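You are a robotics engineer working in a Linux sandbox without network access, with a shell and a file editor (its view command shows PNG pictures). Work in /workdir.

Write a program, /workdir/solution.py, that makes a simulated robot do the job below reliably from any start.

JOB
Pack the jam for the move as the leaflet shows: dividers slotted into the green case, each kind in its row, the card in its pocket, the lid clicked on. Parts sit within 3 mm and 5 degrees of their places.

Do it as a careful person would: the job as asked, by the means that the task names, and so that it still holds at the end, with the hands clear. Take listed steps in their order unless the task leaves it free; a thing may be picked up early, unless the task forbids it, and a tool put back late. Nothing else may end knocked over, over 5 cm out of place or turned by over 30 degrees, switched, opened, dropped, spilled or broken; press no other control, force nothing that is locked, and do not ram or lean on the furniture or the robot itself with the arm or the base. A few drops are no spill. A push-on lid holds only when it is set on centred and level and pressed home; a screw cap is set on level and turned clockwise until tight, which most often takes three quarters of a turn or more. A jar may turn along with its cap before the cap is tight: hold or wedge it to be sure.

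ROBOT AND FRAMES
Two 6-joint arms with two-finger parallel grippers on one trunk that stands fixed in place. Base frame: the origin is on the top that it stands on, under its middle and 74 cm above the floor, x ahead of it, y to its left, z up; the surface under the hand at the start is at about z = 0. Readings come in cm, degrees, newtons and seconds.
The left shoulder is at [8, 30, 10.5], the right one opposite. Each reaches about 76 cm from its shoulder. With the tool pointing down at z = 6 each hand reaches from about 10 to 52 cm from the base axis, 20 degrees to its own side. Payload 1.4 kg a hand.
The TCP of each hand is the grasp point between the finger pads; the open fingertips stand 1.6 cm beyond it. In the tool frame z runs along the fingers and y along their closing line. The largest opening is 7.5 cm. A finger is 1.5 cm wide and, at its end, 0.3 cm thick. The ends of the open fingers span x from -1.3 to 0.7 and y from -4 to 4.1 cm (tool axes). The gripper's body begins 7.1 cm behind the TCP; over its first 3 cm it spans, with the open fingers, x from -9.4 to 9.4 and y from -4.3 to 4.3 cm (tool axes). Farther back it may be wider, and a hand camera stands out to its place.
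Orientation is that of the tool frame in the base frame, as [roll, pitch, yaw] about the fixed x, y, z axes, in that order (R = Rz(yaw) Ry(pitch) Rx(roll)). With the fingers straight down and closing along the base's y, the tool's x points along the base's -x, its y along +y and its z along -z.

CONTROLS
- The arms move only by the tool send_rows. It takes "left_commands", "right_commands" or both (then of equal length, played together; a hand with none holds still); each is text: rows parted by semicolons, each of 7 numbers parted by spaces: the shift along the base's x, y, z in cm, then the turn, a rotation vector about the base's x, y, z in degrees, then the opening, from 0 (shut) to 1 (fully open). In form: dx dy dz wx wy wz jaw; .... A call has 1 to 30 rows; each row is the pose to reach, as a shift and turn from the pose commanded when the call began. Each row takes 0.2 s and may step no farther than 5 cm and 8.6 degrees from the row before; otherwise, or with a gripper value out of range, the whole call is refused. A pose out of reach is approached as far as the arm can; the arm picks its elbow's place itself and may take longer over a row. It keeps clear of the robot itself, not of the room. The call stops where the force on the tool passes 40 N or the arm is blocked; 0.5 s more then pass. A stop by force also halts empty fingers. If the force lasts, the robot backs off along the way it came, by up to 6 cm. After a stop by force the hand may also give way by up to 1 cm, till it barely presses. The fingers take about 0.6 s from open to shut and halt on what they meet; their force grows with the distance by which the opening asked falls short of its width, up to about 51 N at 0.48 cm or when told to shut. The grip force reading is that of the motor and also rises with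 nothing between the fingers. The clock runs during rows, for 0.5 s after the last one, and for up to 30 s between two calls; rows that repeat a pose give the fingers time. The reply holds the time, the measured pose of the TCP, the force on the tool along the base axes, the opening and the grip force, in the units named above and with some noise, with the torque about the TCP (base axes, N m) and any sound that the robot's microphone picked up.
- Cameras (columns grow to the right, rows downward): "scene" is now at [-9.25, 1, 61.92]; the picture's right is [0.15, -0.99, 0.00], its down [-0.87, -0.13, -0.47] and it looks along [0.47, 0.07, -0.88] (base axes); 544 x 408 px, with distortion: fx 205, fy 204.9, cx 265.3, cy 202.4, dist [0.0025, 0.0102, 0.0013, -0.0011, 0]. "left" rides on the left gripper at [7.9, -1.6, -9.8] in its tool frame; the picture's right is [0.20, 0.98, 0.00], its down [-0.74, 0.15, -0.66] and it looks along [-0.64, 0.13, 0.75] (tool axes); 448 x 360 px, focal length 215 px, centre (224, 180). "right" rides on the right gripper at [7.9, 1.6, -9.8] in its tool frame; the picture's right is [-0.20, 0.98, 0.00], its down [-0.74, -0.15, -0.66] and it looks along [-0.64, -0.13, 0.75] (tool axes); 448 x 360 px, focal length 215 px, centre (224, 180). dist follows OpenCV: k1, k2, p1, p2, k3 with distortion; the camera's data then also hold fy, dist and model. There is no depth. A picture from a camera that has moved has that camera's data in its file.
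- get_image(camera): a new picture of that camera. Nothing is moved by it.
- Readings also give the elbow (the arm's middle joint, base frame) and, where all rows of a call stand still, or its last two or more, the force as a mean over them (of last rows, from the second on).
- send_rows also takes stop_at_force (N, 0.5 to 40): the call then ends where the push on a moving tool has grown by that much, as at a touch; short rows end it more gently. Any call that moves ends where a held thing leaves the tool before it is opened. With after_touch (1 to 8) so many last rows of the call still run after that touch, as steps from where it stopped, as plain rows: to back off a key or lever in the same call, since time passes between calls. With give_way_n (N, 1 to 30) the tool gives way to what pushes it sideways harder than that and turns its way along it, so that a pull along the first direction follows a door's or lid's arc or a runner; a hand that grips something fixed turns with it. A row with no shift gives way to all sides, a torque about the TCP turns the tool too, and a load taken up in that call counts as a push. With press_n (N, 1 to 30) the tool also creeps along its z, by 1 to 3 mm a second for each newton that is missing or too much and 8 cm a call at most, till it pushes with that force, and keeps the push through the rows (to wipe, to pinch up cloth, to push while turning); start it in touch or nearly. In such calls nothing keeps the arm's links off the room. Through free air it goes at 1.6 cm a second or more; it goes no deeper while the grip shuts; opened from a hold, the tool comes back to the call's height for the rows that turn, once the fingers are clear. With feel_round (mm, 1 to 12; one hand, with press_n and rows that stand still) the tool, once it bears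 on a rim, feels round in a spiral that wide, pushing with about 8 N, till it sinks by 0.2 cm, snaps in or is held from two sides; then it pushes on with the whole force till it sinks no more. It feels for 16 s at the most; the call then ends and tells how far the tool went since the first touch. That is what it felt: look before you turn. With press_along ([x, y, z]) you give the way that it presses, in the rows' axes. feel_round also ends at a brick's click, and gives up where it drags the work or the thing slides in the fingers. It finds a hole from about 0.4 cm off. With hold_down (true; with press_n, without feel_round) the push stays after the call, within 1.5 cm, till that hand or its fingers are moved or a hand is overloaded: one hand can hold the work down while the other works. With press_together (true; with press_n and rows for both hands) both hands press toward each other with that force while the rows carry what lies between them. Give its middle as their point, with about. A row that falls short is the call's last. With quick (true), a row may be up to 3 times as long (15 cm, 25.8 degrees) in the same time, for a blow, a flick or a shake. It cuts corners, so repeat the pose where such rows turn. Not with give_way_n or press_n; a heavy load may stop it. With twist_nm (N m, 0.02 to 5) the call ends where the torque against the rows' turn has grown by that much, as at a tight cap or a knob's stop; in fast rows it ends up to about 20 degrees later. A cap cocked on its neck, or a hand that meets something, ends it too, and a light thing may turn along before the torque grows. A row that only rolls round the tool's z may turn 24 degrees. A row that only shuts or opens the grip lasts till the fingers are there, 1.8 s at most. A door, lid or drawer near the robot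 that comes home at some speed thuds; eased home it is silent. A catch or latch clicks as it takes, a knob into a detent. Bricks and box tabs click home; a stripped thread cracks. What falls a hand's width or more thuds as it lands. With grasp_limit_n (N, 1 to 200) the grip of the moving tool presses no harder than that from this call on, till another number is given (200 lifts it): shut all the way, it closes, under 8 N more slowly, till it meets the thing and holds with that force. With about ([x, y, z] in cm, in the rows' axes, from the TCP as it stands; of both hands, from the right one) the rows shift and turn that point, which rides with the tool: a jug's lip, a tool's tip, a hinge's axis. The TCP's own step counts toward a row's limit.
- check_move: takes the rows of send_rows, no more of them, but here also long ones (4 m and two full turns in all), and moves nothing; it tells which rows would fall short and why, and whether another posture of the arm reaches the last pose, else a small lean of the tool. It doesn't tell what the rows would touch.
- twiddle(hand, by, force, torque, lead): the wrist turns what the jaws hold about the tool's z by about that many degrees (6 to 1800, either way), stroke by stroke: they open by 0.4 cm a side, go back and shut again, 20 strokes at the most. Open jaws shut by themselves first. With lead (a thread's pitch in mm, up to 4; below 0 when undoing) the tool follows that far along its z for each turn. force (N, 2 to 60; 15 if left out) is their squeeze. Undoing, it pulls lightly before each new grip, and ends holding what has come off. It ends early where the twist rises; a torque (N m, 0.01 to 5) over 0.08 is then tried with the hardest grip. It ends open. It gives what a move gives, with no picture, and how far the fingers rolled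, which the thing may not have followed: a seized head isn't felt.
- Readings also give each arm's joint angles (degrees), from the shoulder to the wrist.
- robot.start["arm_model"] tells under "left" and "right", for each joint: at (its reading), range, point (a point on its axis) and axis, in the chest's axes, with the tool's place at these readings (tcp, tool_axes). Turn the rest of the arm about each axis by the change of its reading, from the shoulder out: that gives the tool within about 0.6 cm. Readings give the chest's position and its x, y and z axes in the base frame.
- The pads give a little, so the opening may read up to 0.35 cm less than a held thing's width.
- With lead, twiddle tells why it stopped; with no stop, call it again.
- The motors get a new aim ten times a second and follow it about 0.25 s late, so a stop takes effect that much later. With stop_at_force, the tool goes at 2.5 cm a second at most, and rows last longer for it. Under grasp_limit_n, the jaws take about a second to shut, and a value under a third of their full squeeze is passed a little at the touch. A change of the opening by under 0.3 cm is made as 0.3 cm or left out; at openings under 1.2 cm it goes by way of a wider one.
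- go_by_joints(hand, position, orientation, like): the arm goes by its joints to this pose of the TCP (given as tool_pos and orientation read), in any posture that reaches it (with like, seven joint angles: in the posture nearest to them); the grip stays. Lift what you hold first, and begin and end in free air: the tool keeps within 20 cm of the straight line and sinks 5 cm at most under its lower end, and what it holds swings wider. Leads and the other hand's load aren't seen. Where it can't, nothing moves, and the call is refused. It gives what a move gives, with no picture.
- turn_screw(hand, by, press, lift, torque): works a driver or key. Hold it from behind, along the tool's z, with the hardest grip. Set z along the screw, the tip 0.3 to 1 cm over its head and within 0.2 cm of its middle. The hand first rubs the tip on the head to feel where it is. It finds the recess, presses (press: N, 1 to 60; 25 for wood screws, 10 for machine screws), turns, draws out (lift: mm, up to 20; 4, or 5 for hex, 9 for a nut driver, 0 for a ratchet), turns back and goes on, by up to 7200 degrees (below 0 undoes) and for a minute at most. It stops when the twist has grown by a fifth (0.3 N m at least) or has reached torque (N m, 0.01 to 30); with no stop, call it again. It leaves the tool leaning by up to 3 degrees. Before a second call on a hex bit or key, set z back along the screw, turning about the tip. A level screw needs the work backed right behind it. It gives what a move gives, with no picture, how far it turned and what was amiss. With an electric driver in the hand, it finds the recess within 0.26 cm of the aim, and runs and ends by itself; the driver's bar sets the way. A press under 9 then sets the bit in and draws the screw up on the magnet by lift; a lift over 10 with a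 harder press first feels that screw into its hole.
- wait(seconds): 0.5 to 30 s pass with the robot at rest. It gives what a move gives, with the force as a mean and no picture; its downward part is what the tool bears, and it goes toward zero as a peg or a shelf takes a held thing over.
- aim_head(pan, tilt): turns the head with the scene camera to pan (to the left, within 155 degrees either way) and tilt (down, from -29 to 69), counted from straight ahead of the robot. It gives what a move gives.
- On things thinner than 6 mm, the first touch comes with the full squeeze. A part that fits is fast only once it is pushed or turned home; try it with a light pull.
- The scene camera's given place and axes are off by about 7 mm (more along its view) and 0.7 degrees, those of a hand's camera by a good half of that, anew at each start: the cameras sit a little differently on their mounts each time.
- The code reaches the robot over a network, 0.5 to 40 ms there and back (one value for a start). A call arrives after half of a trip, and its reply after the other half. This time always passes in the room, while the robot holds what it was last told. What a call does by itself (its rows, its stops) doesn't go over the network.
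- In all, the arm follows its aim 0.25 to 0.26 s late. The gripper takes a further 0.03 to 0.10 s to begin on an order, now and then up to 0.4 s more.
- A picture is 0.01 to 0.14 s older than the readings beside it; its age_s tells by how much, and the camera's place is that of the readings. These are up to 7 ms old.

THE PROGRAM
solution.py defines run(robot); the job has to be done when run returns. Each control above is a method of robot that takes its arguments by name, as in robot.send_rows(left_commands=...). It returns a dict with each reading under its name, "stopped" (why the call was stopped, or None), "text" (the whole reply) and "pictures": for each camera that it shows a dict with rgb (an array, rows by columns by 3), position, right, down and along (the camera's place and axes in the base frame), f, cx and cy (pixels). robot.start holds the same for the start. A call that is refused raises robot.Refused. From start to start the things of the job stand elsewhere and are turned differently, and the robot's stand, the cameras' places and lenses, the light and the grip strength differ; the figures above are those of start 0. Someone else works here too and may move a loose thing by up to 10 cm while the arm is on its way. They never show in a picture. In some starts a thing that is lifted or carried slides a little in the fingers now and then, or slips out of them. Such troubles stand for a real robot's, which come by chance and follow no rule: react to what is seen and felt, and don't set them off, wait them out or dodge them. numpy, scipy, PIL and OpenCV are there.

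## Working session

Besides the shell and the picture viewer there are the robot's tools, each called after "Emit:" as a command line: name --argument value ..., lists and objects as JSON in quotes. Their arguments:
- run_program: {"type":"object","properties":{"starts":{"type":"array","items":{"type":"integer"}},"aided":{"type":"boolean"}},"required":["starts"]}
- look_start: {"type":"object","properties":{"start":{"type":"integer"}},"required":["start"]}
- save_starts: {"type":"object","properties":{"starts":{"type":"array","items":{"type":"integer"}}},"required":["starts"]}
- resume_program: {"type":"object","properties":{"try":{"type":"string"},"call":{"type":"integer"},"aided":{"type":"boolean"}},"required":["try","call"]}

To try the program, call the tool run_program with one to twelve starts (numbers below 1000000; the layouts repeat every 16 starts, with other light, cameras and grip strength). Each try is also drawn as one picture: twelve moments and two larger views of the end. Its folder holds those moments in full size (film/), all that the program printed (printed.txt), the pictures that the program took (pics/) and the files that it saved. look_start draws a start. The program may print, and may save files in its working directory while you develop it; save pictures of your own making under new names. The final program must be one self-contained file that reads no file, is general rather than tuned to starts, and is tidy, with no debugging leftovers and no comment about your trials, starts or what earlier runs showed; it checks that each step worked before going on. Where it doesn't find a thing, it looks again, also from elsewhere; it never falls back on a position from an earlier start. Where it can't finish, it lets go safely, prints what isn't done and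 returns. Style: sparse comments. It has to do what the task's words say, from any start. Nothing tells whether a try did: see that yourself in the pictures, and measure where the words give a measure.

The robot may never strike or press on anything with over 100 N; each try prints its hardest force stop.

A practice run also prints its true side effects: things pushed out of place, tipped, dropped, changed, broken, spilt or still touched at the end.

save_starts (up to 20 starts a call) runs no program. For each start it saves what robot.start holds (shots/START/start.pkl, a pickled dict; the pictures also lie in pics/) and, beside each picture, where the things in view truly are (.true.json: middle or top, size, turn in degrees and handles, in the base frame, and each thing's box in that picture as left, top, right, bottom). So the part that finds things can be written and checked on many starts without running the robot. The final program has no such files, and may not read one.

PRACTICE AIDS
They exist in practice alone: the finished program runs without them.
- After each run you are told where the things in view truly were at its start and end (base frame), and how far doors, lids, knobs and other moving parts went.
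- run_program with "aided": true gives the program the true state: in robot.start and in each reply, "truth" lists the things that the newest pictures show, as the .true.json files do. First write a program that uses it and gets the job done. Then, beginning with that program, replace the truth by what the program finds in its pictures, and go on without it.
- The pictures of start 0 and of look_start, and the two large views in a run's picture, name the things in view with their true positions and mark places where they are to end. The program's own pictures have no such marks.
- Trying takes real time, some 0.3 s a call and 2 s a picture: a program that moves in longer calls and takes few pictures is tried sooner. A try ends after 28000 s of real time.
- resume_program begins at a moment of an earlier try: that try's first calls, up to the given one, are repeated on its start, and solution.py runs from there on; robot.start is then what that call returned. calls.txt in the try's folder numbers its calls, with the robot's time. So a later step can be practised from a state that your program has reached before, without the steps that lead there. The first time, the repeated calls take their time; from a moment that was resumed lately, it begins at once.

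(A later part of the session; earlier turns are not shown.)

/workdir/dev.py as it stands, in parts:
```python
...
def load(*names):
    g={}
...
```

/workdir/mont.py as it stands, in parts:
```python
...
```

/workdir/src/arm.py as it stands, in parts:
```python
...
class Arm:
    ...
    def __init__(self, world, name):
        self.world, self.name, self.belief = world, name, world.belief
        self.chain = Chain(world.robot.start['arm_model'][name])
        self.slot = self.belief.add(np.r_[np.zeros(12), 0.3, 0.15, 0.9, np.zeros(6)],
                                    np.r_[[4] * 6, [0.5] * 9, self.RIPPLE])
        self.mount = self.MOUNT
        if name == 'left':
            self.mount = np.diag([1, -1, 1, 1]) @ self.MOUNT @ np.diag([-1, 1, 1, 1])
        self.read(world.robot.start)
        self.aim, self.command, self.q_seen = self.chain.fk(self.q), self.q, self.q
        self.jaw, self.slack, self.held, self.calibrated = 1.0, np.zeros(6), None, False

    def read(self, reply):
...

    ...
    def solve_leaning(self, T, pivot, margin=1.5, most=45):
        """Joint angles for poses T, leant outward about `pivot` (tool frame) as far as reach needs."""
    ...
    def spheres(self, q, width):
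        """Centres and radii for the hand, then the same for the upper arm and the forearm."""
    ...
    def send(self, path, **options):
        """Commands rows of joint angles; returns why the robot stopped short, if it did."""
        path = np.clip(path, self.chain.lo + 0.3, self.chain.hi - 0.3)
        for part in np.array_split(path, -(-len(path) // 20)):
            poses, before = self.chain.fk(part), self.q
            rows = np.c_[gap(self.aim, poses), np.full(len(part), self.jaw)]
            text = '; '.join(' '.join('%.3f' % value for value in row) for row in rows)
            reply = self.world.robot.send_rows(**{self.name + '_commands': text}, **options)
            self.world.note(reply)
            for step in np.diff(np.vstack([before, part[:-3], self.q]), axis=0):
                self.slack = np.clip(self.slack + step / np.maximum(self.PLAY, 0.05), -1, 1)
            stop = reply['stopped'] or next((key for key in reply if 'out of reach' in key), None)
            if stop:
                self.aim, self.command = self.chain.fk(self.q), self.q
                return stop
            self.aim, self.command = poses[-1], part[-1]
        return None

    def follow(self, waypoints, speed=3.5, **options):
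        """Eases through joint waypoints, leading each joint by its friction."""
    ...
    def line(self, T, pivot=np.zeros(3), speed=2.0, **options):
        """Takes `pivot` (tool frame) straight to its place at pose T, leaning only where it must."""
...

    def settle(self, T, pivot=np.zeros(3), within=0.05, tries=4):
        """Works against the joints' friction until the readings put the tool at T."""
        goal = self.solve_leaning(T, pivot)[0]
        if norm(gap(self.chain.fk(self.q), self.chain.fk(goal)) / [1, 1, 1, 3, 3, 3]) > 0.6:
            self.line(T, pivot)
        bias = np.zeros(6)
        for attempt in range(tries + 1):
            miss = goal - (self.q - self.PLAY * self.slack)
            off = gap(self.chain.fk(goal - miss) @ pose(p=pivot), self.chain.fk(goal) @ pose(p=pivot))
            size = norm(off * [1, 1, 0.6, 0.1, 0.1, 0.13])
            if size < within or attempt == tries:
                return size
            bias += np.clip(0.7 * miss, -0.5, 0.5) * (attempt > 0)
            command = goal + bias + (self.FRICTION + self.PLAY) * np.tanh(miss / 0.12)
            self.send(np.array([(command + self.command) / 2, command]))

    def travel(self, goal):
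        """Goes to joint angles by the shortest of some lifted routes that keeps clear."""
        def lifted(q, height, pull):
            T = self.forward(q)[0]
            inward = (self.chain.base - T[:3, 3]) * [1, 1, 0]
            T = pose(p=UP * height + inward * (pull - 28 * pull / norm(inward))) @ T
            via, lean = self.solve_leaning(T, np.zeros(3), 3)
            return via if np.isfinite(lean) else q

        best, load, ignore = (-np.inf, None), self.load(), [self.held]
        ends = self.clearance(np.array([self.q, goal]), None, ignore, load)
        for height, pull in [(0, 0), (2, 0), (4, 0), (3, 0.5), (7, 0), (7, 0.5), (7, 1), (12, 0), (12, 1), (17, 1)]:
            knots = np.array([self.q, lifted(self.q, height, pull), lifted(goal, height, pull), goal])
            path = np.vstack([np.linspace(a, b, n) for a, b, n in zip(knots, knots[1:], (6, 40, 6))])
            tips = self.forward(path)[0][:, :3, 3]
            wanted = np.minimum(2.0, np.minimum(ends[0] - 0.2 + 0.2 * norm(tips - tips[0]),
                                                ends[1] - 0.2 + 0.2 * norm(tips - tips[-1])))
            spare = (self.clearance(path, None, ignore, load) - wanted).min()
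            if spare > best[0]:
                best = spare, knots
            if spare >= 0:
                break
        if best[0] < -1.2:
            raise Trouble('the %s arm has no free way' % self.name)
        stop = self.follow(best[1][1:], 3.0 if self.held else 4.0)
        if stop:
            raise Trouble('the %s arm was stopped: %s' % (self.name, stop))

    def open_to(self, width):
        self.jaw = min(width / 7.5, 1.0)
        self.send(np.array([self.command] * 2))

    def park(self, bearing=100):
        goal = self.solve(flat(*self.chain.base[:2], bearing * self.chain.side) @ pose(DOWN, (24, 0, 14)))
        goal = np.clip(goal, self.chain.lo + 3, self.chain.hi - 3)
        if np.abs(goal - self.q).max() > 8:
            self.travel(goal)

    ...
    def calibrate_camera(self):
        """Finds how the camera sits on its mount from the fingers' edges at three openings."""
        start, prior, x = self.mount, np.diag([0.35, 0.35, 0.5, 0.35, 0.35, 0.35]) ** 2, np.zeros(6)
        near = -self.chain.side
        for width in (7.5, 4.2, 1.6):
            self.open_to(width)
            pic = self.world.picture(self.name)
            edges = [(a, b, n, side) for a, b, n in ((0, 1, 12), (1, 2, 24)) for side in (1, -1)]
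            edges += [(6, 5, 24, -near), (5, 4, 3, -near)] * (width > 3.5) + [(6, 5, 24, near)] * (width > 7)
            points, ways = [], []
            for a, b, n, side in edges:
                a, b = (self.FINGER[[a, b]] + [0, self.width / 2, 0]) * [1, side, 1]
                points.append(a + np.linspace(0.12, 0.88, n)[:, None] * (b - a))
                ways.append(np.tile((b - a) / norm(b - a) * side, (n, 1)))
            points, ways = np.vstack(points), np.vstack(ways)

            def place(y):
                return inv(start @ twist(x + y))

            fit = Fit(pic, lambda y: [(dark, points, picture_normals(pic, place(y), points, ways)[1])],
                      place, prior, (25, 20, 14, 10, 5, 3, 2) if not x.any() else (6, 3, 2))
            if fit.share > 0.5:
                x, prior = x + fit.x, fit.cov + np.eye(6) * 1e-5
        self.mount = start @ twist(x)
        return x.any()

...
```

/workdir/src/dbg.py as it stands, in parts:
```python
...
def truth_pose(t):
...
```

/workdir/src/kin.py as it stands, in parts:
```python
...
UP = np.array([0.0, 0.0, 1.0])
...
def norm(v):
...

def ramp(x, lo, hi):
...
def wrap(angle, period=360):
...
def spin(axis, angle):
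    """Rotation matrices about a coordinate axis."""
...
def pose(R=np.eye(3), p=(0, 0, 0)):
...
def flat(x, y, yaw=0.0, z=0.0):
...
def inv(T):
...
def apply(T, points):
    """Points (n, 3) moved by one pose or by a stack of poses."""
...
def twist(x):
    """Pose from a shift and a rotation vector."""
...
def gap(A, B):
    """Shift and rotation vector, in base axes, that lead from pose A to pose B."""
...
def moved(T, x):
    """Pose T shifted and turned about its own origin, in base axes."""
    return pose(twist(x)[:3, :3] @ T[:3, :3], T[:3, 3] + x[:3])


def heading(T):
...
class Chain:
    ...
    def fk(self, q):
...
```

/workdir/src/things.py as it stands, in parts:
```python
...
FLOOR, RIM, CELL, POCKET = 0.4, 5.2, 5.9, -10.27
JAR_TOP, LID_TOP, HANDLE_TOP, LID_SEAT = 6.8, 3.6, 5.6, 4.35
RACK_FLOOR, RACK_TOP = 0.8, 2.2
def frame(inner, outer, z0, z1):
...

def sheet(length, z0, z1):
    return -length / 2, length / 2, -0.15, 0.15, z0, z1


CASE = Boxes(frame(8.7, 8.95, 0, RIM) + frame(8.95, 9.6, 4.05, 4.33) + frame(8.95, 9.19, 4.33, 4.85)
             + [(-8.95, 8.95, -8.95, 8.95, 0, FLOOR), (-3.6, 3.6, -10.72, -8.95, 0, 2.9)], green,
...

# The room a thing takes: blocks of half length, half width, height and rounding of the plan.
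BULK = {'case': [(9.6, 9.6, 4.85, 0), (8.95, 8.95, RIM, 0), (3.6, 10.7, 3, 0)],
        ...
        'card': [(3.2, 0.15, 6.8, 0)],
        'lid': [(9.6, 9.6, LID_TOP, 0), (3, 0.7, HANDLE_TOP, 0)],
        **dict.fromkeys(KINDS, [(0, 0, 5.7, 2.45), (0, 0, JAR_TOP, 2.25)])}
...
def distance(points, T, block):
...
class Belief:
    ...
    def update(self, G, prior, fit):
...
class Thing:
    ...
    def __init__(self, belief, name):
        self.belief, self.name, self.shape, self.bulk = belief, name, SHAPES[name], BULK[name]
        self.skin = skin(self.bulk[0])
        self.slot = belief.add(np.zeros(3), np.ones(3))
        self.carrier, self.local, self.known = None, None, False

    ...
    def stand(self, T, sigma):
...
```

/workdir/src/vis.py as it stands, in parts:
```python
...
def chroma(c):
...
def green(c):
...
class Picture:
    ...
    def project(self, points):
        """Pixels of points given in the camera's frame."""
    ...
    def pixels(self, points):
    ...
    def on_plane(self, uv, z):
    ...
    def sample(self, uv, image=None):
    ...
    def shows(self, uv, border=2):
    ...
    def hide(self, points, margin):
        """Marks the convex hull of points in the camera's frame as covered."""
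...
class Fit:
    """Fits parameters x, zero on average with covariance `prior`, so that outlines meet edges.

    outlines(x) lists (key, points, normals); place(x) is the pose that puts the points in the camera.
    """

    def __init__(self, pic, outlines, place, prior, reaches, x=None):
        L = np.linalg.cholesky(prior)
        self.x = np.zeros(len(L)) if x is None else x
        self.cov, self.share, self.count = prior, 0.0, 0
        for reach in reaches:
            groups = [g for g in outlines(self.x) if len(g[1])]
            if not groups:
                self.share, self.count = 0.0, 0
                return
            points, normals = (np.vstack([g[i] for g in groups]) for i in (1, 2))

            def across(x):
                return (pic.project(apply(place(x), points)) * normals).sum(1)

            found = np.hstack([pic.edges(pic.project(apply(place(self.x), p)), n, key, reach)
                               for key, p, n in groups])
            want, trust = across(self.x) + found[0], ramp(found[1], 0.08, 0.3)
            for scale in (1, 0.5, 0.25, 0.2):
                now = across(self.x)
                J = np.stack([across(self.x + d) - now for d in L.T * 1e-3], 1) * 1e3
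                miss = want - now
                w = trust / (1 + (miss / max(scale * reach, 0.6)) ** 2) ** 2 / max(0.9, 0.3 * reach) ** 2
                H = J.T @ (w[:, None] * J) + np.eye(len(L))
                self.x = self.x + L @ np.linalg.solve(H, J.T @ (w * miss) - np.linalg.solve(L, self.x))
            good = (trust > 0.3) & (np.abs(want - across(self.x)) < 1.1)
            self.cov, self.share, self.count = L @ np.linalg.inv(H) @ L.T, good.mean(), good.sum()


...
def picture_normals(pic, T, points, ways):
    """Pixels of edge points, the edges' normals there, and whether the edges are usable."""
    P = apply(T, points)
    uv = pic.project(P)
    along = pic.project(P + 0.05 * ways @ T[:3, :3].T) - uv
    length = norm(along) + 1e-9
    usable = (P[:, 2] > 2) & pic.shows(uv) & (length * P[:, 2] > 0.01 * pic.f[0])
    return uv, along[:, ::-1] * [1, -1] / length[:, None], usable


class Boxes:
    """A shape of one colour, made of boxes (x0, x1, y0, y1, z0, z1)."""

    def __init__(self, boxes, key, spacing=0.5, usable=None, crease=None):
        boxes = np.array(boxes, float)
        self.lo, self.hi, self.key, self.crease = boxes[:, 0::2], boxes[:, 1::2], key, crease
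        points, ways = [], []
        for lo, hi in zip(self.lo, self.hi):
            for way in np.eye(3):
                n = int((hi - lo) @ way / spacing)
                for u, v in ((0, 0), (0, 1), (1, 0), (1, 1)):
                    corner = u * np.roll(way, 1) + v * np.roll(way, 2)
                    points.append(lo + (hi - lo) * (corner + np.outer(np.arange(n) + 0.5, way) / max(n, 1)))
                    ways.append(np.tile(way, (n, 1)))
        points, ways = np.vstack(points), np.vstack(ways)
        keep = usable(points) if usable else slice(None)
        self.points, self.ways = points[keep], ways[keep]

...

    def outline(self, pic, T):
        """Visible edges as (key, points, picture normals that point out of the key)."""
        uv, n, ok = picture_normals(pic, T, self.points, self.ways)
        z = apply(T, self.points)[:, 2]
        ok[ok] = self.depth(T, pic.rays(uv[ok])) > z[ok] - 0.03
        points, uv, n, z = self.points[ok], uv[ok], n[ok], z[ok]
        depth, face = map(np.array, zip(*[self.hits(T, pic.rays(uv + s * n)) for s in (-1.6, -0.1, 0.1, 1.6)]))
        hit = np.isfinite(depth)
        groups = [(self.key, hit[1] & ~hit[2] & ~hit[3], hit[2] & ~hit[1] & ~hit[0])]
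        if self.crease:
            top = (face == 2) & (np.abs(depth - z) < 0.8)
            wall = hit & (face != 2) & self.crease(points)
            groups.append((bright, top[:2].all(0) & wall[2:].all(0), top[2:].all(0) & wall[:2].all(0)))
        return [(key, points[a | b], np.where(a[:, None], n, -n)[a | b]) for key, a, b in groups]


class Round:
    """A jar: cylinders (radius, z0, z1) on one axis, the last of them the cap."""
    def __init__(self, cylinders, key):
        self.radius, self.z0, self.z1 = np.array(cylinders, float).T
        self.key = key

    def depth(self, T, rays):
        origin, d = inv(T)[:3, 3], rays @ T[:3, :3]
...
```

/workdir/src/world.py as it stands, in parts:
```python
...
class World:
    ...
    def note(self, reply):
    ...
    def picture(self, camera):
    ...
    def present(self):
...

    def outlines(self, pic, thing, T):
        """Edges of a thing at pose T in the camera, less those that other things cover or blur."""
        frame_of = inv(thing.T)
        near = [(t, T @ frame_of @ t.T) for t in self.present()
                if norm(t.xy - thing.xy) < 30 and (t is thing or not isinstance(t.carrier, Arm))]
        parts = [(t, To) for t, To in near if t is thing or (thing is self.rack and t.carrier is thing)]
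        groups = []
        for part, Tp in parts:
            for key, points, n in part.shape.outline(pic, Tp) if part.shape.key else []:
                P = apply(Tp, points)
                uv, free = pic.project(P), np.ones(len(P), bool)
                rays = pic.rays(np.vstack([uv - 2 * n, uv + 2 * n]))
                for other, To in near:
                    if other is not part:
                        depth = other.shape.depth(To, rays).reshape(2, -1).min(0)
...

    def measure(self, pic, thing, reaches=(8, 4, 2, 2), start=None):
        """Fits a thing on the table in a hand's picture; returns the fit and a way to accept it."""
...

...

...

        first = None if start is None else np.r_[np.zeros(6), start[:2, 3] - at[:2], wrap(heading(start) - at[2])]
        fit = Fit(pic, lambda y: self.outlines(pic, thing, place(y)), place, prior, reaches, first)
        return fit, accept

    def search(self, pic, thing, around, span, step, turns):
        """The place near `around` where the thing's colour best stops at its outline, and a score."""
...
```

Emit:
run_program --starts '[14]'

```text
start 14: the program ran to its end; ended at 345 s after 226 calls; force stops 0; side effects: none; picture: runs/010_start14/film.png
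truly, at the start (base frame, cm): jam case middle [33.4, 7.0, 2.6], turned -90.0 degrees; white divider middle [34.3, -7.7, 3.0], turned -162.0 degrees; blue divider middle [36.1, -13.4, 3.0], turned -162.0 degrees; white divider middle [35.2, -10.6, 3.0], turned -162.0 degrees; blue divider middle [37.0, -16.3, 3.0], turned -162.0 degrees; fragile card middle [37.9, -19.1, 4.2], turned -162.0 degrees; cherry jam jar middle [9.6, 16.9, 3.4], turned 102.0 degrees; cherry jam jar middle [22.0, 26.7, 3.4], turned -81.0 degrees; cherry jam jar middle [46.9, 32.0, 3.4], turned 24.0 degrees; peach jam jar middle [19.3, 54.4, 3.4], turned -94.0 degrees; peach jam jar middle [38.1, 23.9, 3.4], turned -127.0 degrees; peach jam jar middle [38.4, 43.2, 3.4], turned 165.0 degrees; fig jam jar middle [46.5, 21.5, 3.4], turned 158.0 degrees; fig jam jar middle [21.0, 35.7, 3.4], turned -29.0 degrees; clear lid middle [28.2, -35.2, 2.8], turned -96.0 degrees; slotted block middle [36.1, -13.4, 1.1], turned -72.0 degrees
truly, at the end (base frame, cm): jam case middle [33.4, 7.0, 2.6], turned -90.0 degrees; white divider middle [34.3, -7.7, 3.0], turned -162.0 degrees; blue divider middle [36.1, -13.4, 3.0], turned -162.0 degrees; white divider middle [35.2, -10.6, 3.0], turned -162.0 degrees; blue divider middle [37.0, -16.3, 3.0], turned -162.0 degrees; fragile card middle [37.9, -19.1, 4.2], turned -162.0 degrees; cherry jam jar middle [9.6, 16.9, 3.4], turned 102.0 degrees; cherry jam jar middle [22.0, 26.7, 3.4], turned -81.0 degrees; cherry jam jar middle [46.9, 32.0, 3.4], turned 24.0 degrees; peach jam jar middle [19.3, 54.4, 3.4], turned -94.0 degrees; peach jam jar middle [38.1, 23.9, 3.4], turned -127.0 degrees; peach jam jar middle [38.4, 43.2, 3.4], turned 165.0 degrees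; fig jam jar middle [46.5, 21.5, 3.4], turned 158.0 degrees; fig jam jar middle [21.0, 35.7, 3.4], turned -29.0 degrees; fig jam jar middle [23.6, 45.7, 3.4], turned -70.0 degrees; clear lid middle [28.2, -35.2, 2.8], turned -96.0 degrees
arrive mean [-0.05  0.01 -0.03 -0.07  0.01  0.08] rms [0.12 0.16 0.09 0.21 0.18 0.36]
A0 mean [ 0.03 -0.03  0.02 -0.01 -0.08 -0.11] rms [0.12 0.09 0.11 0.15 0.2  0.39]
A1 mean [ 0.    0.01  0.02 -0.03 -0.04 -0.11] rms [0.08 0.05 0.06 0.22 0.16 0.2 ]
A2 mean [-0.01  0.03  0.02 -0.08 -0.08  0.  ] rms [0.07 0.05 0.05 0.11 0.15 0.07]
A3 mean [-0.    0.02  0.01 -0.02  0.03  0.06] rms [0.04 0.04 0.04 0.07 0.14 0.18]
down lead0 0 mean [ 0.03  0.01  0.11  0.02 -0.02 -0.02] rms [0.08 0.07 0.14 0.08 0.13 0.08]
down lead0 1 mean [ 0.04  0.02  0.1  -0.    0.   -0.02] rms [0.08 0.07 0.14 0.07 0.09 0.09]
down lead0 2 mean [ 0.03  0.01  0.11  0.01 -0.02 -0.03] rms [0.08 0.09 0.16 0.06 0.17 0.11]
B0 mean [-0.07  0.01 -0.08 -0.08  0.12  0.  ] rms [0.09 0.07 0.09 0.1  0.13 0.13]
B1 mean [ 0.03  0.05  0.02 -0.07 -0.04 -0.01] rms [0.06 0.09 0.07 0.12 0.11 0.16]
B2 mean [ 0.01 -0.04  0.05 -0.02  0.02  0.02] rms [0.04 0.06 0.12 0.09 0.12 0.19]
B3 mean [-0.02  0.    0.    0.01  0.   -0.02] rms [0.1  0.07 0.1  0.14 0.13 0.12]
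C0 mean [-0.03  0.03 -0.05 -0.12  0.05 -0.02] rms [0.08 0.05 0.07 0.13 0.12 0.1 ]
C1 mean [ 0.01  0.02 -0.02  0.    0.06  0.  ] rms [0.05 0.04 0.05 0.09 0.16 0.07]
C2 mean [ 0.01 -0.01 -0.03 -0.02  0.06  0.06] rms [0.04 0.05 0.04 0.09 0.11 0.1 ]
C3 mean [-0.02  0.02  0.03  0.01 -0.04  0.02] rms [0.04 0.05 0.04 0.07 0.12 0.09]
D0 mean [-0.06  0.01  0.07 -0.03 -0.11 -0.02] rms [0.11 0.08 0.13 0.15 0.28 0.23]
D1 mean [-0.03 -0.    0.01  0.03  0.09  0.01] rms [0.08 0.08 0.06 0.19 0.15 0.11]
D2 mean [-0.02 -0.01 -0.01 -0.02  0.11 -0.  ] rms [0.08 0.06 0.06 0.2  0.17 0.1 ]
D3 mean [ 0.03 -0.   -0.01 -0.05 -0.04  0.13] rms [0.05 0.06 0.06 0.12 0.1  0.2 ]
down lead1 0 mean [ 0.    0.01  0.02  0.    0.05 -0.03] rms [0.03 0.05 0.09 0.08 0.12 0.08]
down lead1 1 mean [ 0.01  0.01  0.03 -0.01  0.05 -0.07] rms [0.04 0.06 0.07 0.06 0.1  0.11]
down lead1 2 mean [-0.05  0.04  0.01  0.01  0.05 -0.03] rms [0.07 0.08 0.06 0.08 0.14 0.08]
```

```bash
cd /workdir; ls runs/008_start12 runs/008_start12/pics | head -12; python - <<'E'
def sub(f,*pairs):
    s=open(f).read()
    for a,b in zip(pairs[::2],pairs[1::2]):
        assert s.count(a)==1,(f,a,s.count(a)); s=s.replace(a,b)
    open(f,'w').write(s)
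open('ed.py','w').write('''def sub(f,*pairs):
    f='/workdir/src/'+f+'.py'; s=open(f).read()
    for a,b in zip(pairs[::2],pairs[1::2]):
        assert s.count(a)==1,(f,a,s.count(a)); s=s.replace(a,b)
    open(f,'w').write(s)
def cut(f,a,b,new):
    f='/workdir/src/'+f+'.py'; s=open(f).read(); assert s.count(a)==1,(a,s.count(a)); i=s.index(a); j=s.index(b,i+len(a)) if b else len(s)
    open(f,'w').write(s[:i]+new+s[j:])
''')
E
python - <<'E'
from ed import *
sub('vis',"groups = [g for g in outlines(self.x) if len(g[1])]","groups = [g for g in outlines(self.x, reach <= 3) if len(g[1])]",
"outlines(x) lists (key, points, normals); place(x) is the pose that puts the points in the camera.",
"outlines(x, close) lists (key, points, normals); place(x) is the pose of the points in the camera.",
"def __init__(self, boxes, key, spacing=0.5, usable=None, crease=None):","def __init__(self, boxes, key, spacing=0.5, usable=None, crease=None, close=None, clear=False):",
"        points, ways = [], []\n","        self.close, self.clear = close or key, clear\n        points, ways = [], []\n",
"n = int((hi - lo) @ way / spacing)","n = int((hi - lo) @ way / spacing) or int(close is not None)",
"def outline(self, pic, T):\n        \"\"\"Visible","def outline(self, pic, T, close):\n        \"\"\"Visible",
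"groups = [(self.key, hit[1]","groups = [(self.close if close else self.key, hit[1]",
"        self.key = key\n\n    def depth","        self.key, self.clear = key, False\n\n    def depth",
"(length * P[:, 2] > 0.01 * pic.f[0])","(length * P[:, 2] > 0.005 * pic.f[0])")
cut('vis',"    def outline(self, pic, T):\n        eye",None,'''    def outline(self, pic, T, close):
        eye = inv(T)[:3, 3]
        out = spin(2, np.arange(0, 360, 5))[:, :, 0]
        far = out @ eye < self.radius[-1]
        centre = UP * (self.z1[-1] - 0.05)
        points = centre + out * np.where(far, 2.18, 2.2)[:, None]
        uv, n, ok = picture_normals(pic, T, points, np.cross(UP, out))
        n *= np.sign((n * (uv - pic.project(apply(T, centre)))).sum(1))[:, None]
        wall = ((pic.project(apply(T, points - UP * 1.1)) - uv) * n).sum(1)
        ok &= far | (close & (wall > 4.5))
        return [(hue if close else self.key, points[ok], n[ok])]
''')
sub('arm',"lambda y: [(dark,","lambda y, _: [(dark,",
"self.jaw, self.slack, self.held, self.calibrated = 1.0, np.zeros(6), None, False",
"self.jaw, self.held, self.calibrated = 1.0, None, False\n        self.slack, self.bias = np.zeros(6), np.zeros(6)",
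"poses, before = self.chain.fk(part), self.q","poses, before = moved(self.chain.fk(part), self.bias), self.q",
"self.aim, self.command = self.chain.fk(self.q), self.q\n                return stop","self.aim, self.command, self.bias = self.chain.fk(self.q), self.q, np.zeros(6)\n                return stop",
"        stop = self.follow(best[1][1:]","        self.bias = self.bias * [0, 0, bool(self.held), 0, 0, 0]\n        stop = self.follow(best[1][1:]")
sub('kin',"return pose(twist(x)[:3, :3] @ T[:3, :3], T[:3, 3] + x[:3])","return pose(twist(x)[:3, :3] @ T[..., :3, :3], T[..., :3, 3] + x[:3])")
cut('arm',"    def settle(","    def travel(",'''    def settle(self, T, pivot=np.zeros(3), within=0.08, tries=4):
        """Shakes the joints free of their friction until the readings put the tool at T."""
        goal = self.solve_leaning(T, pivot)[0]
        want = self.chain.fk(goal)
        if norm(gap(self.chain.fk(self.q), want) / [1, 1, 1, 3, 3, 3]) > 0.6:
            self.line(T, pivot)
        shake = np.outer(np.linspace(0.6, 0, 6) * [1, -1, 1, -1, 1, -1], [1, 1, -1, 1, 1, 1])
        for attempt in range(tries + 1):
            now = self.chain.fk(self.q - self.PLAY * self.slack)
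            off = norm(gap(now @ pose(p=pivot), want @ pose(p=pivot)) * [1, 1, 0.6, 0.1, 0.1, 0.13])
            if off < within or attempt == tries:
                return off
            self.bias = self.bias + np.clip(0.7 * gap(now, want), -0.3, 0.3) * (attempt > 0)
            self.send(goal + shake)

''')
cut('arm',"    def open_to(","    def park(",'''    def open_to(self, width):
        self.jaw = min(width / 7.5, 1.0)
        rows = '; '.join(['0 0 0 0 0 0 %.3f' % self.jaw] * 2)
        self.world.note(self.world.robot.send_rows(**{self.name + '_commands': rows}))

''')
cut('things',"CASE = Boxes(","# The room",'''def plate(length, height, key):
    return Boxes([(-length / 2, length / 2, -0.15, 0.15, 0, height)], key, 0.35, close=hue,
                 crease=lambda p: (p[:, 2] == height) & (np.abs(p[:, 1]) > 0.1))


KINDS = {'cherry jar': red, 'peach jar': yellow, 'fig jar': purple}
SHAPES = {'case': [Boxes(frame(8.7, 8.95, 0, RIM) + frame(8.95, 9.6, 4.05, 4.33) + frame(8.95, 9.19, 4.33, 4.85)
                         + [(-8.95, 8.95, -8.95, 8.95, 0, FLOOR), (-3.6, 3.6, -10.72, -8.95, 0, 2.9)], green,
                         usable=lambda p: p[:, 2] > 0.5,
                         crease=lambda p: (np.abs(p[:, :2]).max(1) < 8.71) & (p[:, 2] > 5))],
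          'rack': [Boxes([(-5, 5, -7.5, 7.5, 0, RACK_TOP)], None)],
          'white divider': [plate(17.2, 4.4, pale)], 'blue divider': [plate(17.2, 4.4, blue)],
          'card': [plate(6.4, 6.8, red)],
          'lid': [Boxes([(-3.42, 3.42, -0.73, 0.73, LID_TOP + 0.1, HANDLE_TOP - 0.1)], green, 0.3),
                  Boxes([(-9.57, 9.57, -9.57, 9.57, 0, LID_TOP)], pale, usable=lambda p: p[:, 2] == LID_TOP,
                        clear=True)],
          **{name: [Round([(2.45, 0, 5.6), (2.25, 5.6, JAR_TOP)], key)] for name, key in KINDS.items()}}

''')
cut('things',"def sheet(","def plate(","")
sub('things',"6.8, 3.6, 5.6, 4.35","6.8, 3.2, 5.6, 4.35","self.belief, self.name, self.shape, self.bulk","self.belief, self.name, self.shapes, self.bulk","(3, 0.7, HANDLE_TOP, 0)","(3.5, 0.8, HANDLE_TOP, 0)")
cut('world',"    def outlines(","    def measure(",'''    def outlines(self, pic, thing, T, close=False):
        """Edges of a thing at pose T in the camera, less those that other things cover or blur."""
        base = T @ inv(thing.T)
        near = [(t, shape, base @ t.T) for t in set(self.present() + [thing] + self.parts(thing)) for shape in t.shapes
                if norm(t.xy - thing.xy) < 30]
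        groups = []
        for _, shape, Ts in [n for n in near if n[0] in self.parts(thing) and n[1].key]:
            for key, points, n in shape.outline(pic, Ts, close):
                P = apply(Ts, points)
                uv, free = pic.project(P), np.ones(len(P), bool)
                rays = pic.rays(np.vstack([uv - 2.5 * n, uv + 2.5 * n]))
                for _, other, To in near:
                    if other is not shape or To is not Ts:
                        depth = other.depth(To, rays).reshape(2, -1).min(0)
                        free &= other.clear | (depth > (1e9 if other.key is key else P[:, 2] - 0.05))
                groups.append((key, apply(inv(T), P[free]), n[free]))
        return groups

    def parts(self, thing):
        return [t for t in self.plates if t.carrier is thing] if thing is self.rack else [thing]

''')
sub('world',"lambda y: self.outlines(pic, thing, place(y))","lambda y, close: self.outlines(pic, thing, place(y), close)")
sub('world',"""        base = T @ inv(thing.T)
        near = [(t, shape, base @ t.T) for t in set(self.present() + [thing] + self.parts(thing)) for shape in t.shapes
                if norm(t.xy - thing.xy) < 30]
        groups = []
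        for _, shape, Ts in [n for n in near if n[0] in self.parts(thing) and n[1].key]:
""","""        own = [t for t in self.things if t is thing or t.carrier is thing]
        others = [t for t in self.present() if t not in own and norm(t.xy - thing.xy) < 30]
        near = [(t, shape, T @ inv(thing.T) @ t.T if t in own else inv(pic.T) @ t.T)
                for t in own + others for shape in t.shapes]
        groups = []
        for _, shape, Ts in [n for n in near if n[0] in (own[1:] if thing is self.rack else [thing])]:
""")
cut('world',"    def parts(","    def measure(","")
E
cat > src/survey.py <<'E'

    # The scene camera

    def scene_pictures(self):
        pictures = []
        for pan in (50, -50, 0):
            self.note(self.robot.aim_head(pan=pan, tilt=58))
            pictures.append(self.picture('scene'))
            self.mask_arms(pictures[-1])
        return pictures

    def mask_arms(self, pic):
        cube = np.array([(x, y, z) for x in (-1, 1) for y in (-1, 1) for z in (-1, 1)]) * 0.75
        for arm in self.arms:
            hand, radii, links, thickness = arm.spheres(arm.q, arm.width)
            pieces = [([arm.chain.base + UP * 3, links[0]], thickness), (links[:5], thickness),
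                      (links[5:], thickness), ([links[-1], hand[radii.argmax()]], thickness), (hand, 2)]
            for centres, radius in pieces:
                points = apply(inv(pic.T), (np.array(centres)[:, None] + cube * radius).reshape(-1, 3))
                if points[:, 2].min() > 3:
                    pic.hide(points, 1)

    def table_grid(self, step):
        x, y = np.meshgrid(np.arange(-6, 70, step), np.arange(-78, 78, step), indexing='ij')
        return np.stack([x, y, 0 * x], -1)

    def plan_view(self, pictures, key, grid):
        """A colour at the grid's points: the mean of the pictures that show them, else nan."""
        total = count = 0
        for pic in pictures:
            uv = pic.pixels(grid)
            seen = pic.shows(uv)
            total, count = total + key(pic.sample(uv)) * seen, count + seen
        return np.where(count > 0, total / np.maximum(count, 1), np.nan)

    def find_leaflet(self, pictures):
        """Its foot is a straight step from the table's wood to pale card."""
        grid = self.table_grid(0.5)
        wood = np.nan_to_num(self.plan_view(pictures, lambda c: ramp(chroma(c)[1], -0.13, -0.22), grid), nan=0.5)
        across = cv2.blur(wood, (80, 1))
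        step = cv2.blur(np.roll(across, 3, 0) - np.roll(across, -3, 0), (1, 3))
        i, j = np.unravel_index(np.where(grid[..., 0] > 35, step, -1).argmax(), step.shape)
        self.leaflet = grid[i, j, 0] - 0.5, grid[i, j, 1], 24.0

    def behind_leaflet(self, pic, points):
        x, y, half = self.leaflet
        foot = pic.on_plane(pic.pixels(points), 0.0)
        return (points[..., 0] > x - 2) & (np.abs(points[..., 1] - y) < half - 3 + 0.15 * (foot[..., 0] - x))

    def seeds(self, pictures, key, height, size, count, avoid=()):
        grid = self.table_grid(0.5) + UP * height
        amount = np.nan_to_num(self.plan_view(pictures, key, grid)) * ~self.behind_leaflet(pictures[-1], grid)
        for thing, radius in avoid:
            amount *= ~(thing.known & (norm(grid[..., :2] - thing.xy) < radius))
        amount = cv2.GaussianBlur(amount, (0, 0), size)
        for _ in range(count):
            point = grid.reshape(-1, 3)[amount.argmax()]
            amount *= norm(grid - point) > 8
            yield point[:2]

    def find_in_scene(self, pictures, thing, seeds, span, turns, enough):
        best = (enough, None)
        for seed in seeds:
            thing.stand(flat(*seed), (1, 1, 4))
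            pic = max(pictures, key=lambda p: p.shows(p.pixels(apply(thing.T, thing.skin)), 30).sum())
            score, T = self.search(pic, thing, thing.T, span, 0.6, turns)
            score, T = self.search(pic, thing, T, 0.9, 0.3, np.arange(-4, 5, 2))
            best = max(best, (score, T), key=lambda b: b[0])
        thing.known = best[1] is not None
        if thing.known:
            thing.stand(best[1], (0.8, 0.8, 3))
        return best[0]

    def pocket_evidence(self, pic):
        """For each side of the case, how much green shows where a pocket would stand out."""
        pocket = np.array([(x, y, z) for x in np.linspace(-3, 3, 7) for y, z in ((-10.6, 2.8), (-10.5, 1.5), (-10.2, 2.9))])
        T, evidence = inv(pic.T) @ self.case.T, np.zeros(4)
        for side in range(4):
            uv = pic.project(apply(T @ flat(0, 0, 90 * side), pocket))
            bare = np.isinf(self.case.shapes[0].depth(T @ flat(0, 0, 90 * side + 180), pic.rays(uv)))
            evidence[side] = ((green(pic.sample(uv[:, None])[:, 0]) - 0.55) * (bare & pic.shows(uv))).sum()
        return evidence

    def turn_to_pocket(self, evidence):
        self.belief.x[self.case.slot[2]] += 90 * evidence.argmax()
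        self.pocket = np.roll(evidence, -evidence.argmax())

    def cap_scores(self, pic, key, grid):
        """How much each point looks like the middle of a cap that ends on its far side."""
        image = key(pic.rgb).astype(np.float32)
        away = (grid - pic.T[:3, 3]) * [1, 1, 0]
        away /= norm(away)[..., None] + 1e-6
        side = np.cross(UP, away)

        def ring(radius, angles):
            uv = [pic.pixels(grid + radius * (np.cos(a) * away + np.sin(a) * side)) for a in np.radians(angles)]
            seen = np.array([pic.shows(u) for u in uv])
            total = (np.array([pic.sample(u, image) for u in uv]) * seen).sum(0)
            return total / np.maximum(seen.sum(0), 1), seen.mean(0)

        inside, seen = ring(1.65, range(0, 360, 30))
        outside, seen_outside = ring(2.85, range(-100, 101, 25))
        return (0.8 * inside + 0.2 * ring(0, [0])[0] - outside) * (seen > 0.7) * (seen_outside > 0.6)

    def find_jars(self, pictures):
        grid = self.table_grid(0.4) + UP * JAR_TOP
        allowed = ~self.behind_leaflet(pictures[-1], grid)
        for thing in [self.case] + self.plates:
            if thing in self.present():
                allowed &= distance(grid - UP * 4.5, thing.T, thing.bulk[0]) > 1.5
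        for name, key in KINDS.items():
            score = np.max([self.cap_scores(pic, key, grid) for pic in pictures], 0) * allowed
            for jar in [j for j in self.jars if j.name == name and not j.carrier]:
                point = grid.reshape(-1, 3)[score.argmax()]
                jar.stand(flat(*point[:2]), (0.8, 0.8, 1))
                jar.known, jar.score = score.max() > 0.4, score.max()
                score *= norm(grid - point) > 4.4

    def survey(self, pictures):
        """Finds everything that stands on the table."""
        case, rack, lid = self.case, self.rack, self.lid
        self.find_leaflet(pictures)
        s1 = self.find_in_scene(pictures, case, self.seeds(pictures, green, 3, 9, 1), 3, range(0, 90, 5), 0.3)
        if case.known:
            self.turn_to_pocket(sum(self.pocket_evidence(pic) for pic in pictures))
        s2 = self.find_in_scene(pictures, rack, self.seeds(pictures, blue, 4, 6, 1, [(case, 10)]), 4.2, range(0, 360, 8), 0.1)
        s3 = self.find_in_scene(pictures, lid, self.seeds(pictures, green, 4.5, 3, 2, [(case, 17)]), 1.8, range(0, 180, 8), 0.25)
        self.find_jars(pictures)
        return s1, s2, s3
E
cat > t7.py <<'E'
from dev import *
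import time
globals().update(load('kin','vis','things','arm','world','survey','dbg'))
for i in (map(int,sys.argv[1:]) if len(sys.argv)>1 else range(56)):
    class Rb: start=pickle.load(open(f'shots/{i}/start.pkl','rb'))
    tr=list({(t['name'],tuple(t['centre'])):t for c in('scene','left','right') for t in json.load(open(f'shots/{i}/pics/000_{c}.true.json'))['things']}.values())
    get=lambda n:[t for t in tr if n in t['name']]
    w=World(Rb()); pic=Picture(Rb.start['pictures']['scene']); w.mask_arms(pic); t0=time.time(); sc=w.survey([pic])
    def e(th,t,per): 
        if not t or not th.known: return '  --  '
        T=truth_pose(t[0]); return '%3.1f,%4.0f'%(norm(th.xy-T[:2,3]),wrap(heading(th.T)-heading(T),per))
    near=lambda th,L:sorted(L,key=lambda t:norm(th.xy-t['centre'][:2]))
    js=' '.join('%.1f/%.0f'%(norm(j.xy-near(j,get(j.name.split()[0]))[0]['centre'][:2]),j.score*10) if j.known else '-%.0f'%(j.score*10) for j in w.jars)
    print(i,np.array(sc),'case',e(w.case,get('case'),360),w.pocket.round(),'rack',e(w.plates[0],near(w.plates[0],get('white')),180) if w.rack.known else '--','lid',e(w.lid,get('lid'),180),js,np.round(w.leaflet[:2]))
print(time.time()-t0)
E
python t7.py $(seq 0 31)
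```

```text
runs/008_start12:
calls.txt
film
film.png
log.pkl
pics
printed.txt
solution.py

runs/008_start12/pics:
000_left.json
000_left.png
0 [0.9  0.1  0.59] case 0.7,   0 [  6. -12.   0.   2.] rack -- lid 0.7,   1 1.4/6 -2 -2 0.8/10 0.4/10 -2 0.5/10 0.8/10 2.4/6 [47.  8.]
1 [0.95 0.42 0.25] case 0.1,   0 [  1.  -4.   0. -12.] rack 1.5,  10 lid   --   0.3/10 0.1/10 0.2/10 0.4/10 0.5/10 0.6/9 0.2/10 0.1/10 0.5/10 [ 52. -10.]
2 [0.95 0.7  0.72] case 0.7,  90 [  0. -12.  -7.  -0.] rack 3.1,   8 lid 0.9,   1 0.5/10 0.3/10 0.5/10 0.4/9 1.2/8 1.7/4 0.3/10 0.5/10 0.7/10 [ 51. -18.]
3 [0.72 0.1  0.25] case 1.6,  -1 [  0. -12.  -8. -12.] rack -- lid   --   1.5/10 1.2/8 43.2/6 0.9/10 1.9/10 -1 1.3/10 0.6/10 1.4/10 [50. -8.]
4 [0.92 0.1  0.69] case 0.4,  -1 [  6.  -3.   0. -12.] rack -- lid 0.2,   0 0.4/9 0.6/9 0.6/9 0.1/10 0.6/9 0.9/9 0.7/10 0.3/10 0.8/10 [52. -9.]
5 [0.92 0.1  0.6 ] case 1.0,   0 [  9.  -1.  -1. -12.] rack -- lid 0.3,   6 1.2/10 1.8/10 1.3/10 1.2/10 1.0/9 1.2/9 1.3/10 0.9/10 1.9/5 [ 50. -10.]
6 [0.95 0.24 0.25] case 1.1,   1 [  9.   0. -12. -12.] rack 4.1,   2 lid   --   1.0/10 1.3/10 13.7/5 1.6/10 1.4/8 -1 1.1/10 1.3/10 -3 [51.  4.]
7 [0.95 0.12 0.59] case 1.4,   0 [  6.  -4.   0. -12.] rack 51.5,  85 lid 1.2,  -1 1.3/10 1.4/9 5.5/5 1.8/10 1.4/10 0.9/9 1.5/10 1.8/10 1.7/10 [51. -9.]
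8 [0.81 0.68 0.25] case 0.0,  -1 [  6.  -6.   0. -12.] rack 0.6,  -1 lid   --   0.8/10 1.2/10 4.6/5 1.2/10 0.7/9 -2 0.5/10 0.7/10 0.6/10 [ 46. -12.]
9 [0.81 0.12 0.84] case 1.1, -91 [  0.  -4.  -2. -11.] rack 35.8,  83 lid 1.7,   1 0.5/10 -3 -3 1.3/10 0.8/9 -3 -4 -2 -1 [53. 20.]
10 [0.87 0.58 0.96] case 0.6,   0 [  0. -12.  -8. -11.] rack 0.5,   0 lid 0.2,  -8 0.4/10 6.6/7 -3 -1 -0 -0 0.7/10 1.0/10 0.9/10 [49.  8.]
11 [0.84 0.67 0.25] case 1.2,  -1 [  6. -11.   0. -12.] rack 0.8,   1 lid   --   1.2/10 1.5/10 1.2/10 1.0/10 -3 -3 0.9/10 0.9/10 1.1/5 [48.  2.]
12 [0.9  0.59 0.96] case 0.9,  -1 [  6.   0. -12.  -8.] rack 0.7,  -1 lid 1.1,   1 1.0/10 1.0/10 1.0/10 0.9/10 1.8/8 -1 -4 -2 -1 [50. -2.]
13 [0.65 0.58 0.74] case 0.9,  -1 [  2. -12. -12.   0.] rack 1.3,   0 lid 3.8, -34 1.2/10 0.1/8 5.7/5 0.9/10 1.1/10 -2 0.5/10 0.6/10 -4 [51. -0.]
14 [0.84 0.52 0.88] case 2.1,   0 [  6. -12.   0. -12.] rack 0.6,  -2 lid 2.2,  -2 1.9/10 2.1/10 14.0/4 2.4/10 2.1/9 -1 2.5/10 -4 -2 [52.  4.]
15 [0.88 0.1  0.85] case 0.9,   0 [  6. -12.   0.  -8.] rack -- lid 0.4,   2 0.3/10 33.3/4 -4 0.6/10 -2 -1 0.2/10 0.4/10 -4 [50.  2.]
16 [0.94 0.49 0.88] case 0.7,   0 [  6. -12.   0.  -3.] rack 0.6,  -1 lid 0.5,  -1 2.1/6 -3 -3 1.1/10 1.1/10 -1 0.6/10 0.6/10 1.7/4 [48.  8.]
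17 [0.71 0.49 0.25] case 1.3,-180 [  0. -12.  -4.  -4.] rack 0.6,   0 lid   --   1.1/10 1.1/10 0.4/10 2.2/10 1.9/10 1.1/10 0.2/10 1.9/10 2.4/10 [ 51. -18.]
18 [0.92 0.57 0.37] case 1.7,  90 [  0. -12.  -8.  -1.] rack 1.3,   0 lid 3.9, -85 1.0/10 1.1/10 1.0/10 0.9/10 1.7/10 1.2/10 1.2/10 1.5/10 1.5/10 [ 50. -14.]
19 [0.8  0.65 0.25] case 0.4,   1 [  0. -11.  -3.  -1.] rack 1.7,  -0 lid   --   1.3/9 1.0/6 6.8/4 1.1/10 1.8/9 -2 1.1/10 1.0/10 0.2/10 [53. -8.]
20 [0.86 0.1  0.6 ] case 1.7,  -1 [  6.  -4.   0. -12.] rack -- lid 2.2,   0 1.3/10 1.2/10 1.4/10 1.4/10 1.0/10 0.9/7 1.4/10 1.5/10 1.6/10 [ 50. -10.]
21 [0.86 0.1  0.38] case 1.0,  -1 [  9.  -2.   0. -12.] rack -- lid 2.4,   0 0.6/10 0.4/10 1.9/7 0.5/10 0.6/9 0.5/6 0.6/10 0.5/10 2.8/5 [ 50. -12.]
22 [0.95 0.11 0.25] case 0.3,   1 [ 9.  0. -8. -8.] rack 34.4,  32 lid   --   0.7/10 0.5/9 3.8/5 1.0/7 2.1/5 -4 0.4/10 0.6/10 -4 [52.  2.]
23 [0.66 0.47 0.75] case 2.4, 179 [  0. -12.  -1.  -4.] rack 3.3,  11 lid 2.2,  -1 1.4/10 1.2/10 1.8/9 1.8/10 1.6/10 1.4/9 2.0/10 2.0/10 1.8/9 [ 50. -12.]
24 [0.71 0.66 0.25] case 0.7,   1 [  6. -12.   0. -12.] rack 1.1,  -1 lid   --   0.2/10 0.1/10 4.7/6 0.7/10 0.3/10 -3 0.3/10 0.8/10 0.4/10 [ 46. -12.]
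25 [0.88 0.12 0.84] case 1.1, -91 [  0.  -4.  -8. -12.] rack 38.6,  49 lid 0.9,  -1 1.4/10 -4 -4 1.9/10 1.1/10 -2 -4 -2 -1 [50. 12.]
26 [0.7  0.49 0.97] case 1.0,   0 [  0. -12.  -8. -12.] rack 0.7,   0 lid 1.7,   4 0.8/10 6.0/8 -4 -2 -1 -1 0.7/10 0.9/10 1.1/10 [48.  8.]
27 [0.83 0.74 0.25] case 0.9,   1 [  6.   2.   0. -12.] rack 1.1,   1 lid   --   0.9/10 0.7/10 0.8/10 0.7/10 -2 -2 1.3/10 0.9/10 3.1/5 [46.  1.]
28 [0.78 0.1  0.77] case 1.3,  -1 [  4.   0. -12.  -8.] rack -- lid 2.1,   5 0.6/10 0.8/10 0.5/10 0.5/10 1.8/5 -0 53.5/4 -2 -1 [49.  0.]
29 [0.75 0.68 0.25] case 0.9,  -1 [  2. -12.  -8.   0.] rack 0.6,   0 lid   --   0.5/10 0.6/8 5.0/5 0.3/10 0.0/10 -3 0.2/10 0.4/10 -4 [52. -2.]
30 [0.78 0.44 0.9 ] case 0.8,   0 [  6. -12.   0. -11.] rack 1.3,   0 lid 1.4,   0 0.8/10 0.6/10 12.4/5 0.3/10 0.9/9 -1 0.5/10 -3 -1 [52.  8.]
31 [0.84 0.1  0.61] case 0.7,   0 [  6. -12.   0.   3.] rack -- lid 0.7,   2 0.3/7 34.3/5 -3 1.2/10 -3 -2 0.8/10 0.6/10 -3 [52.  2.]
2.836413860321045
```

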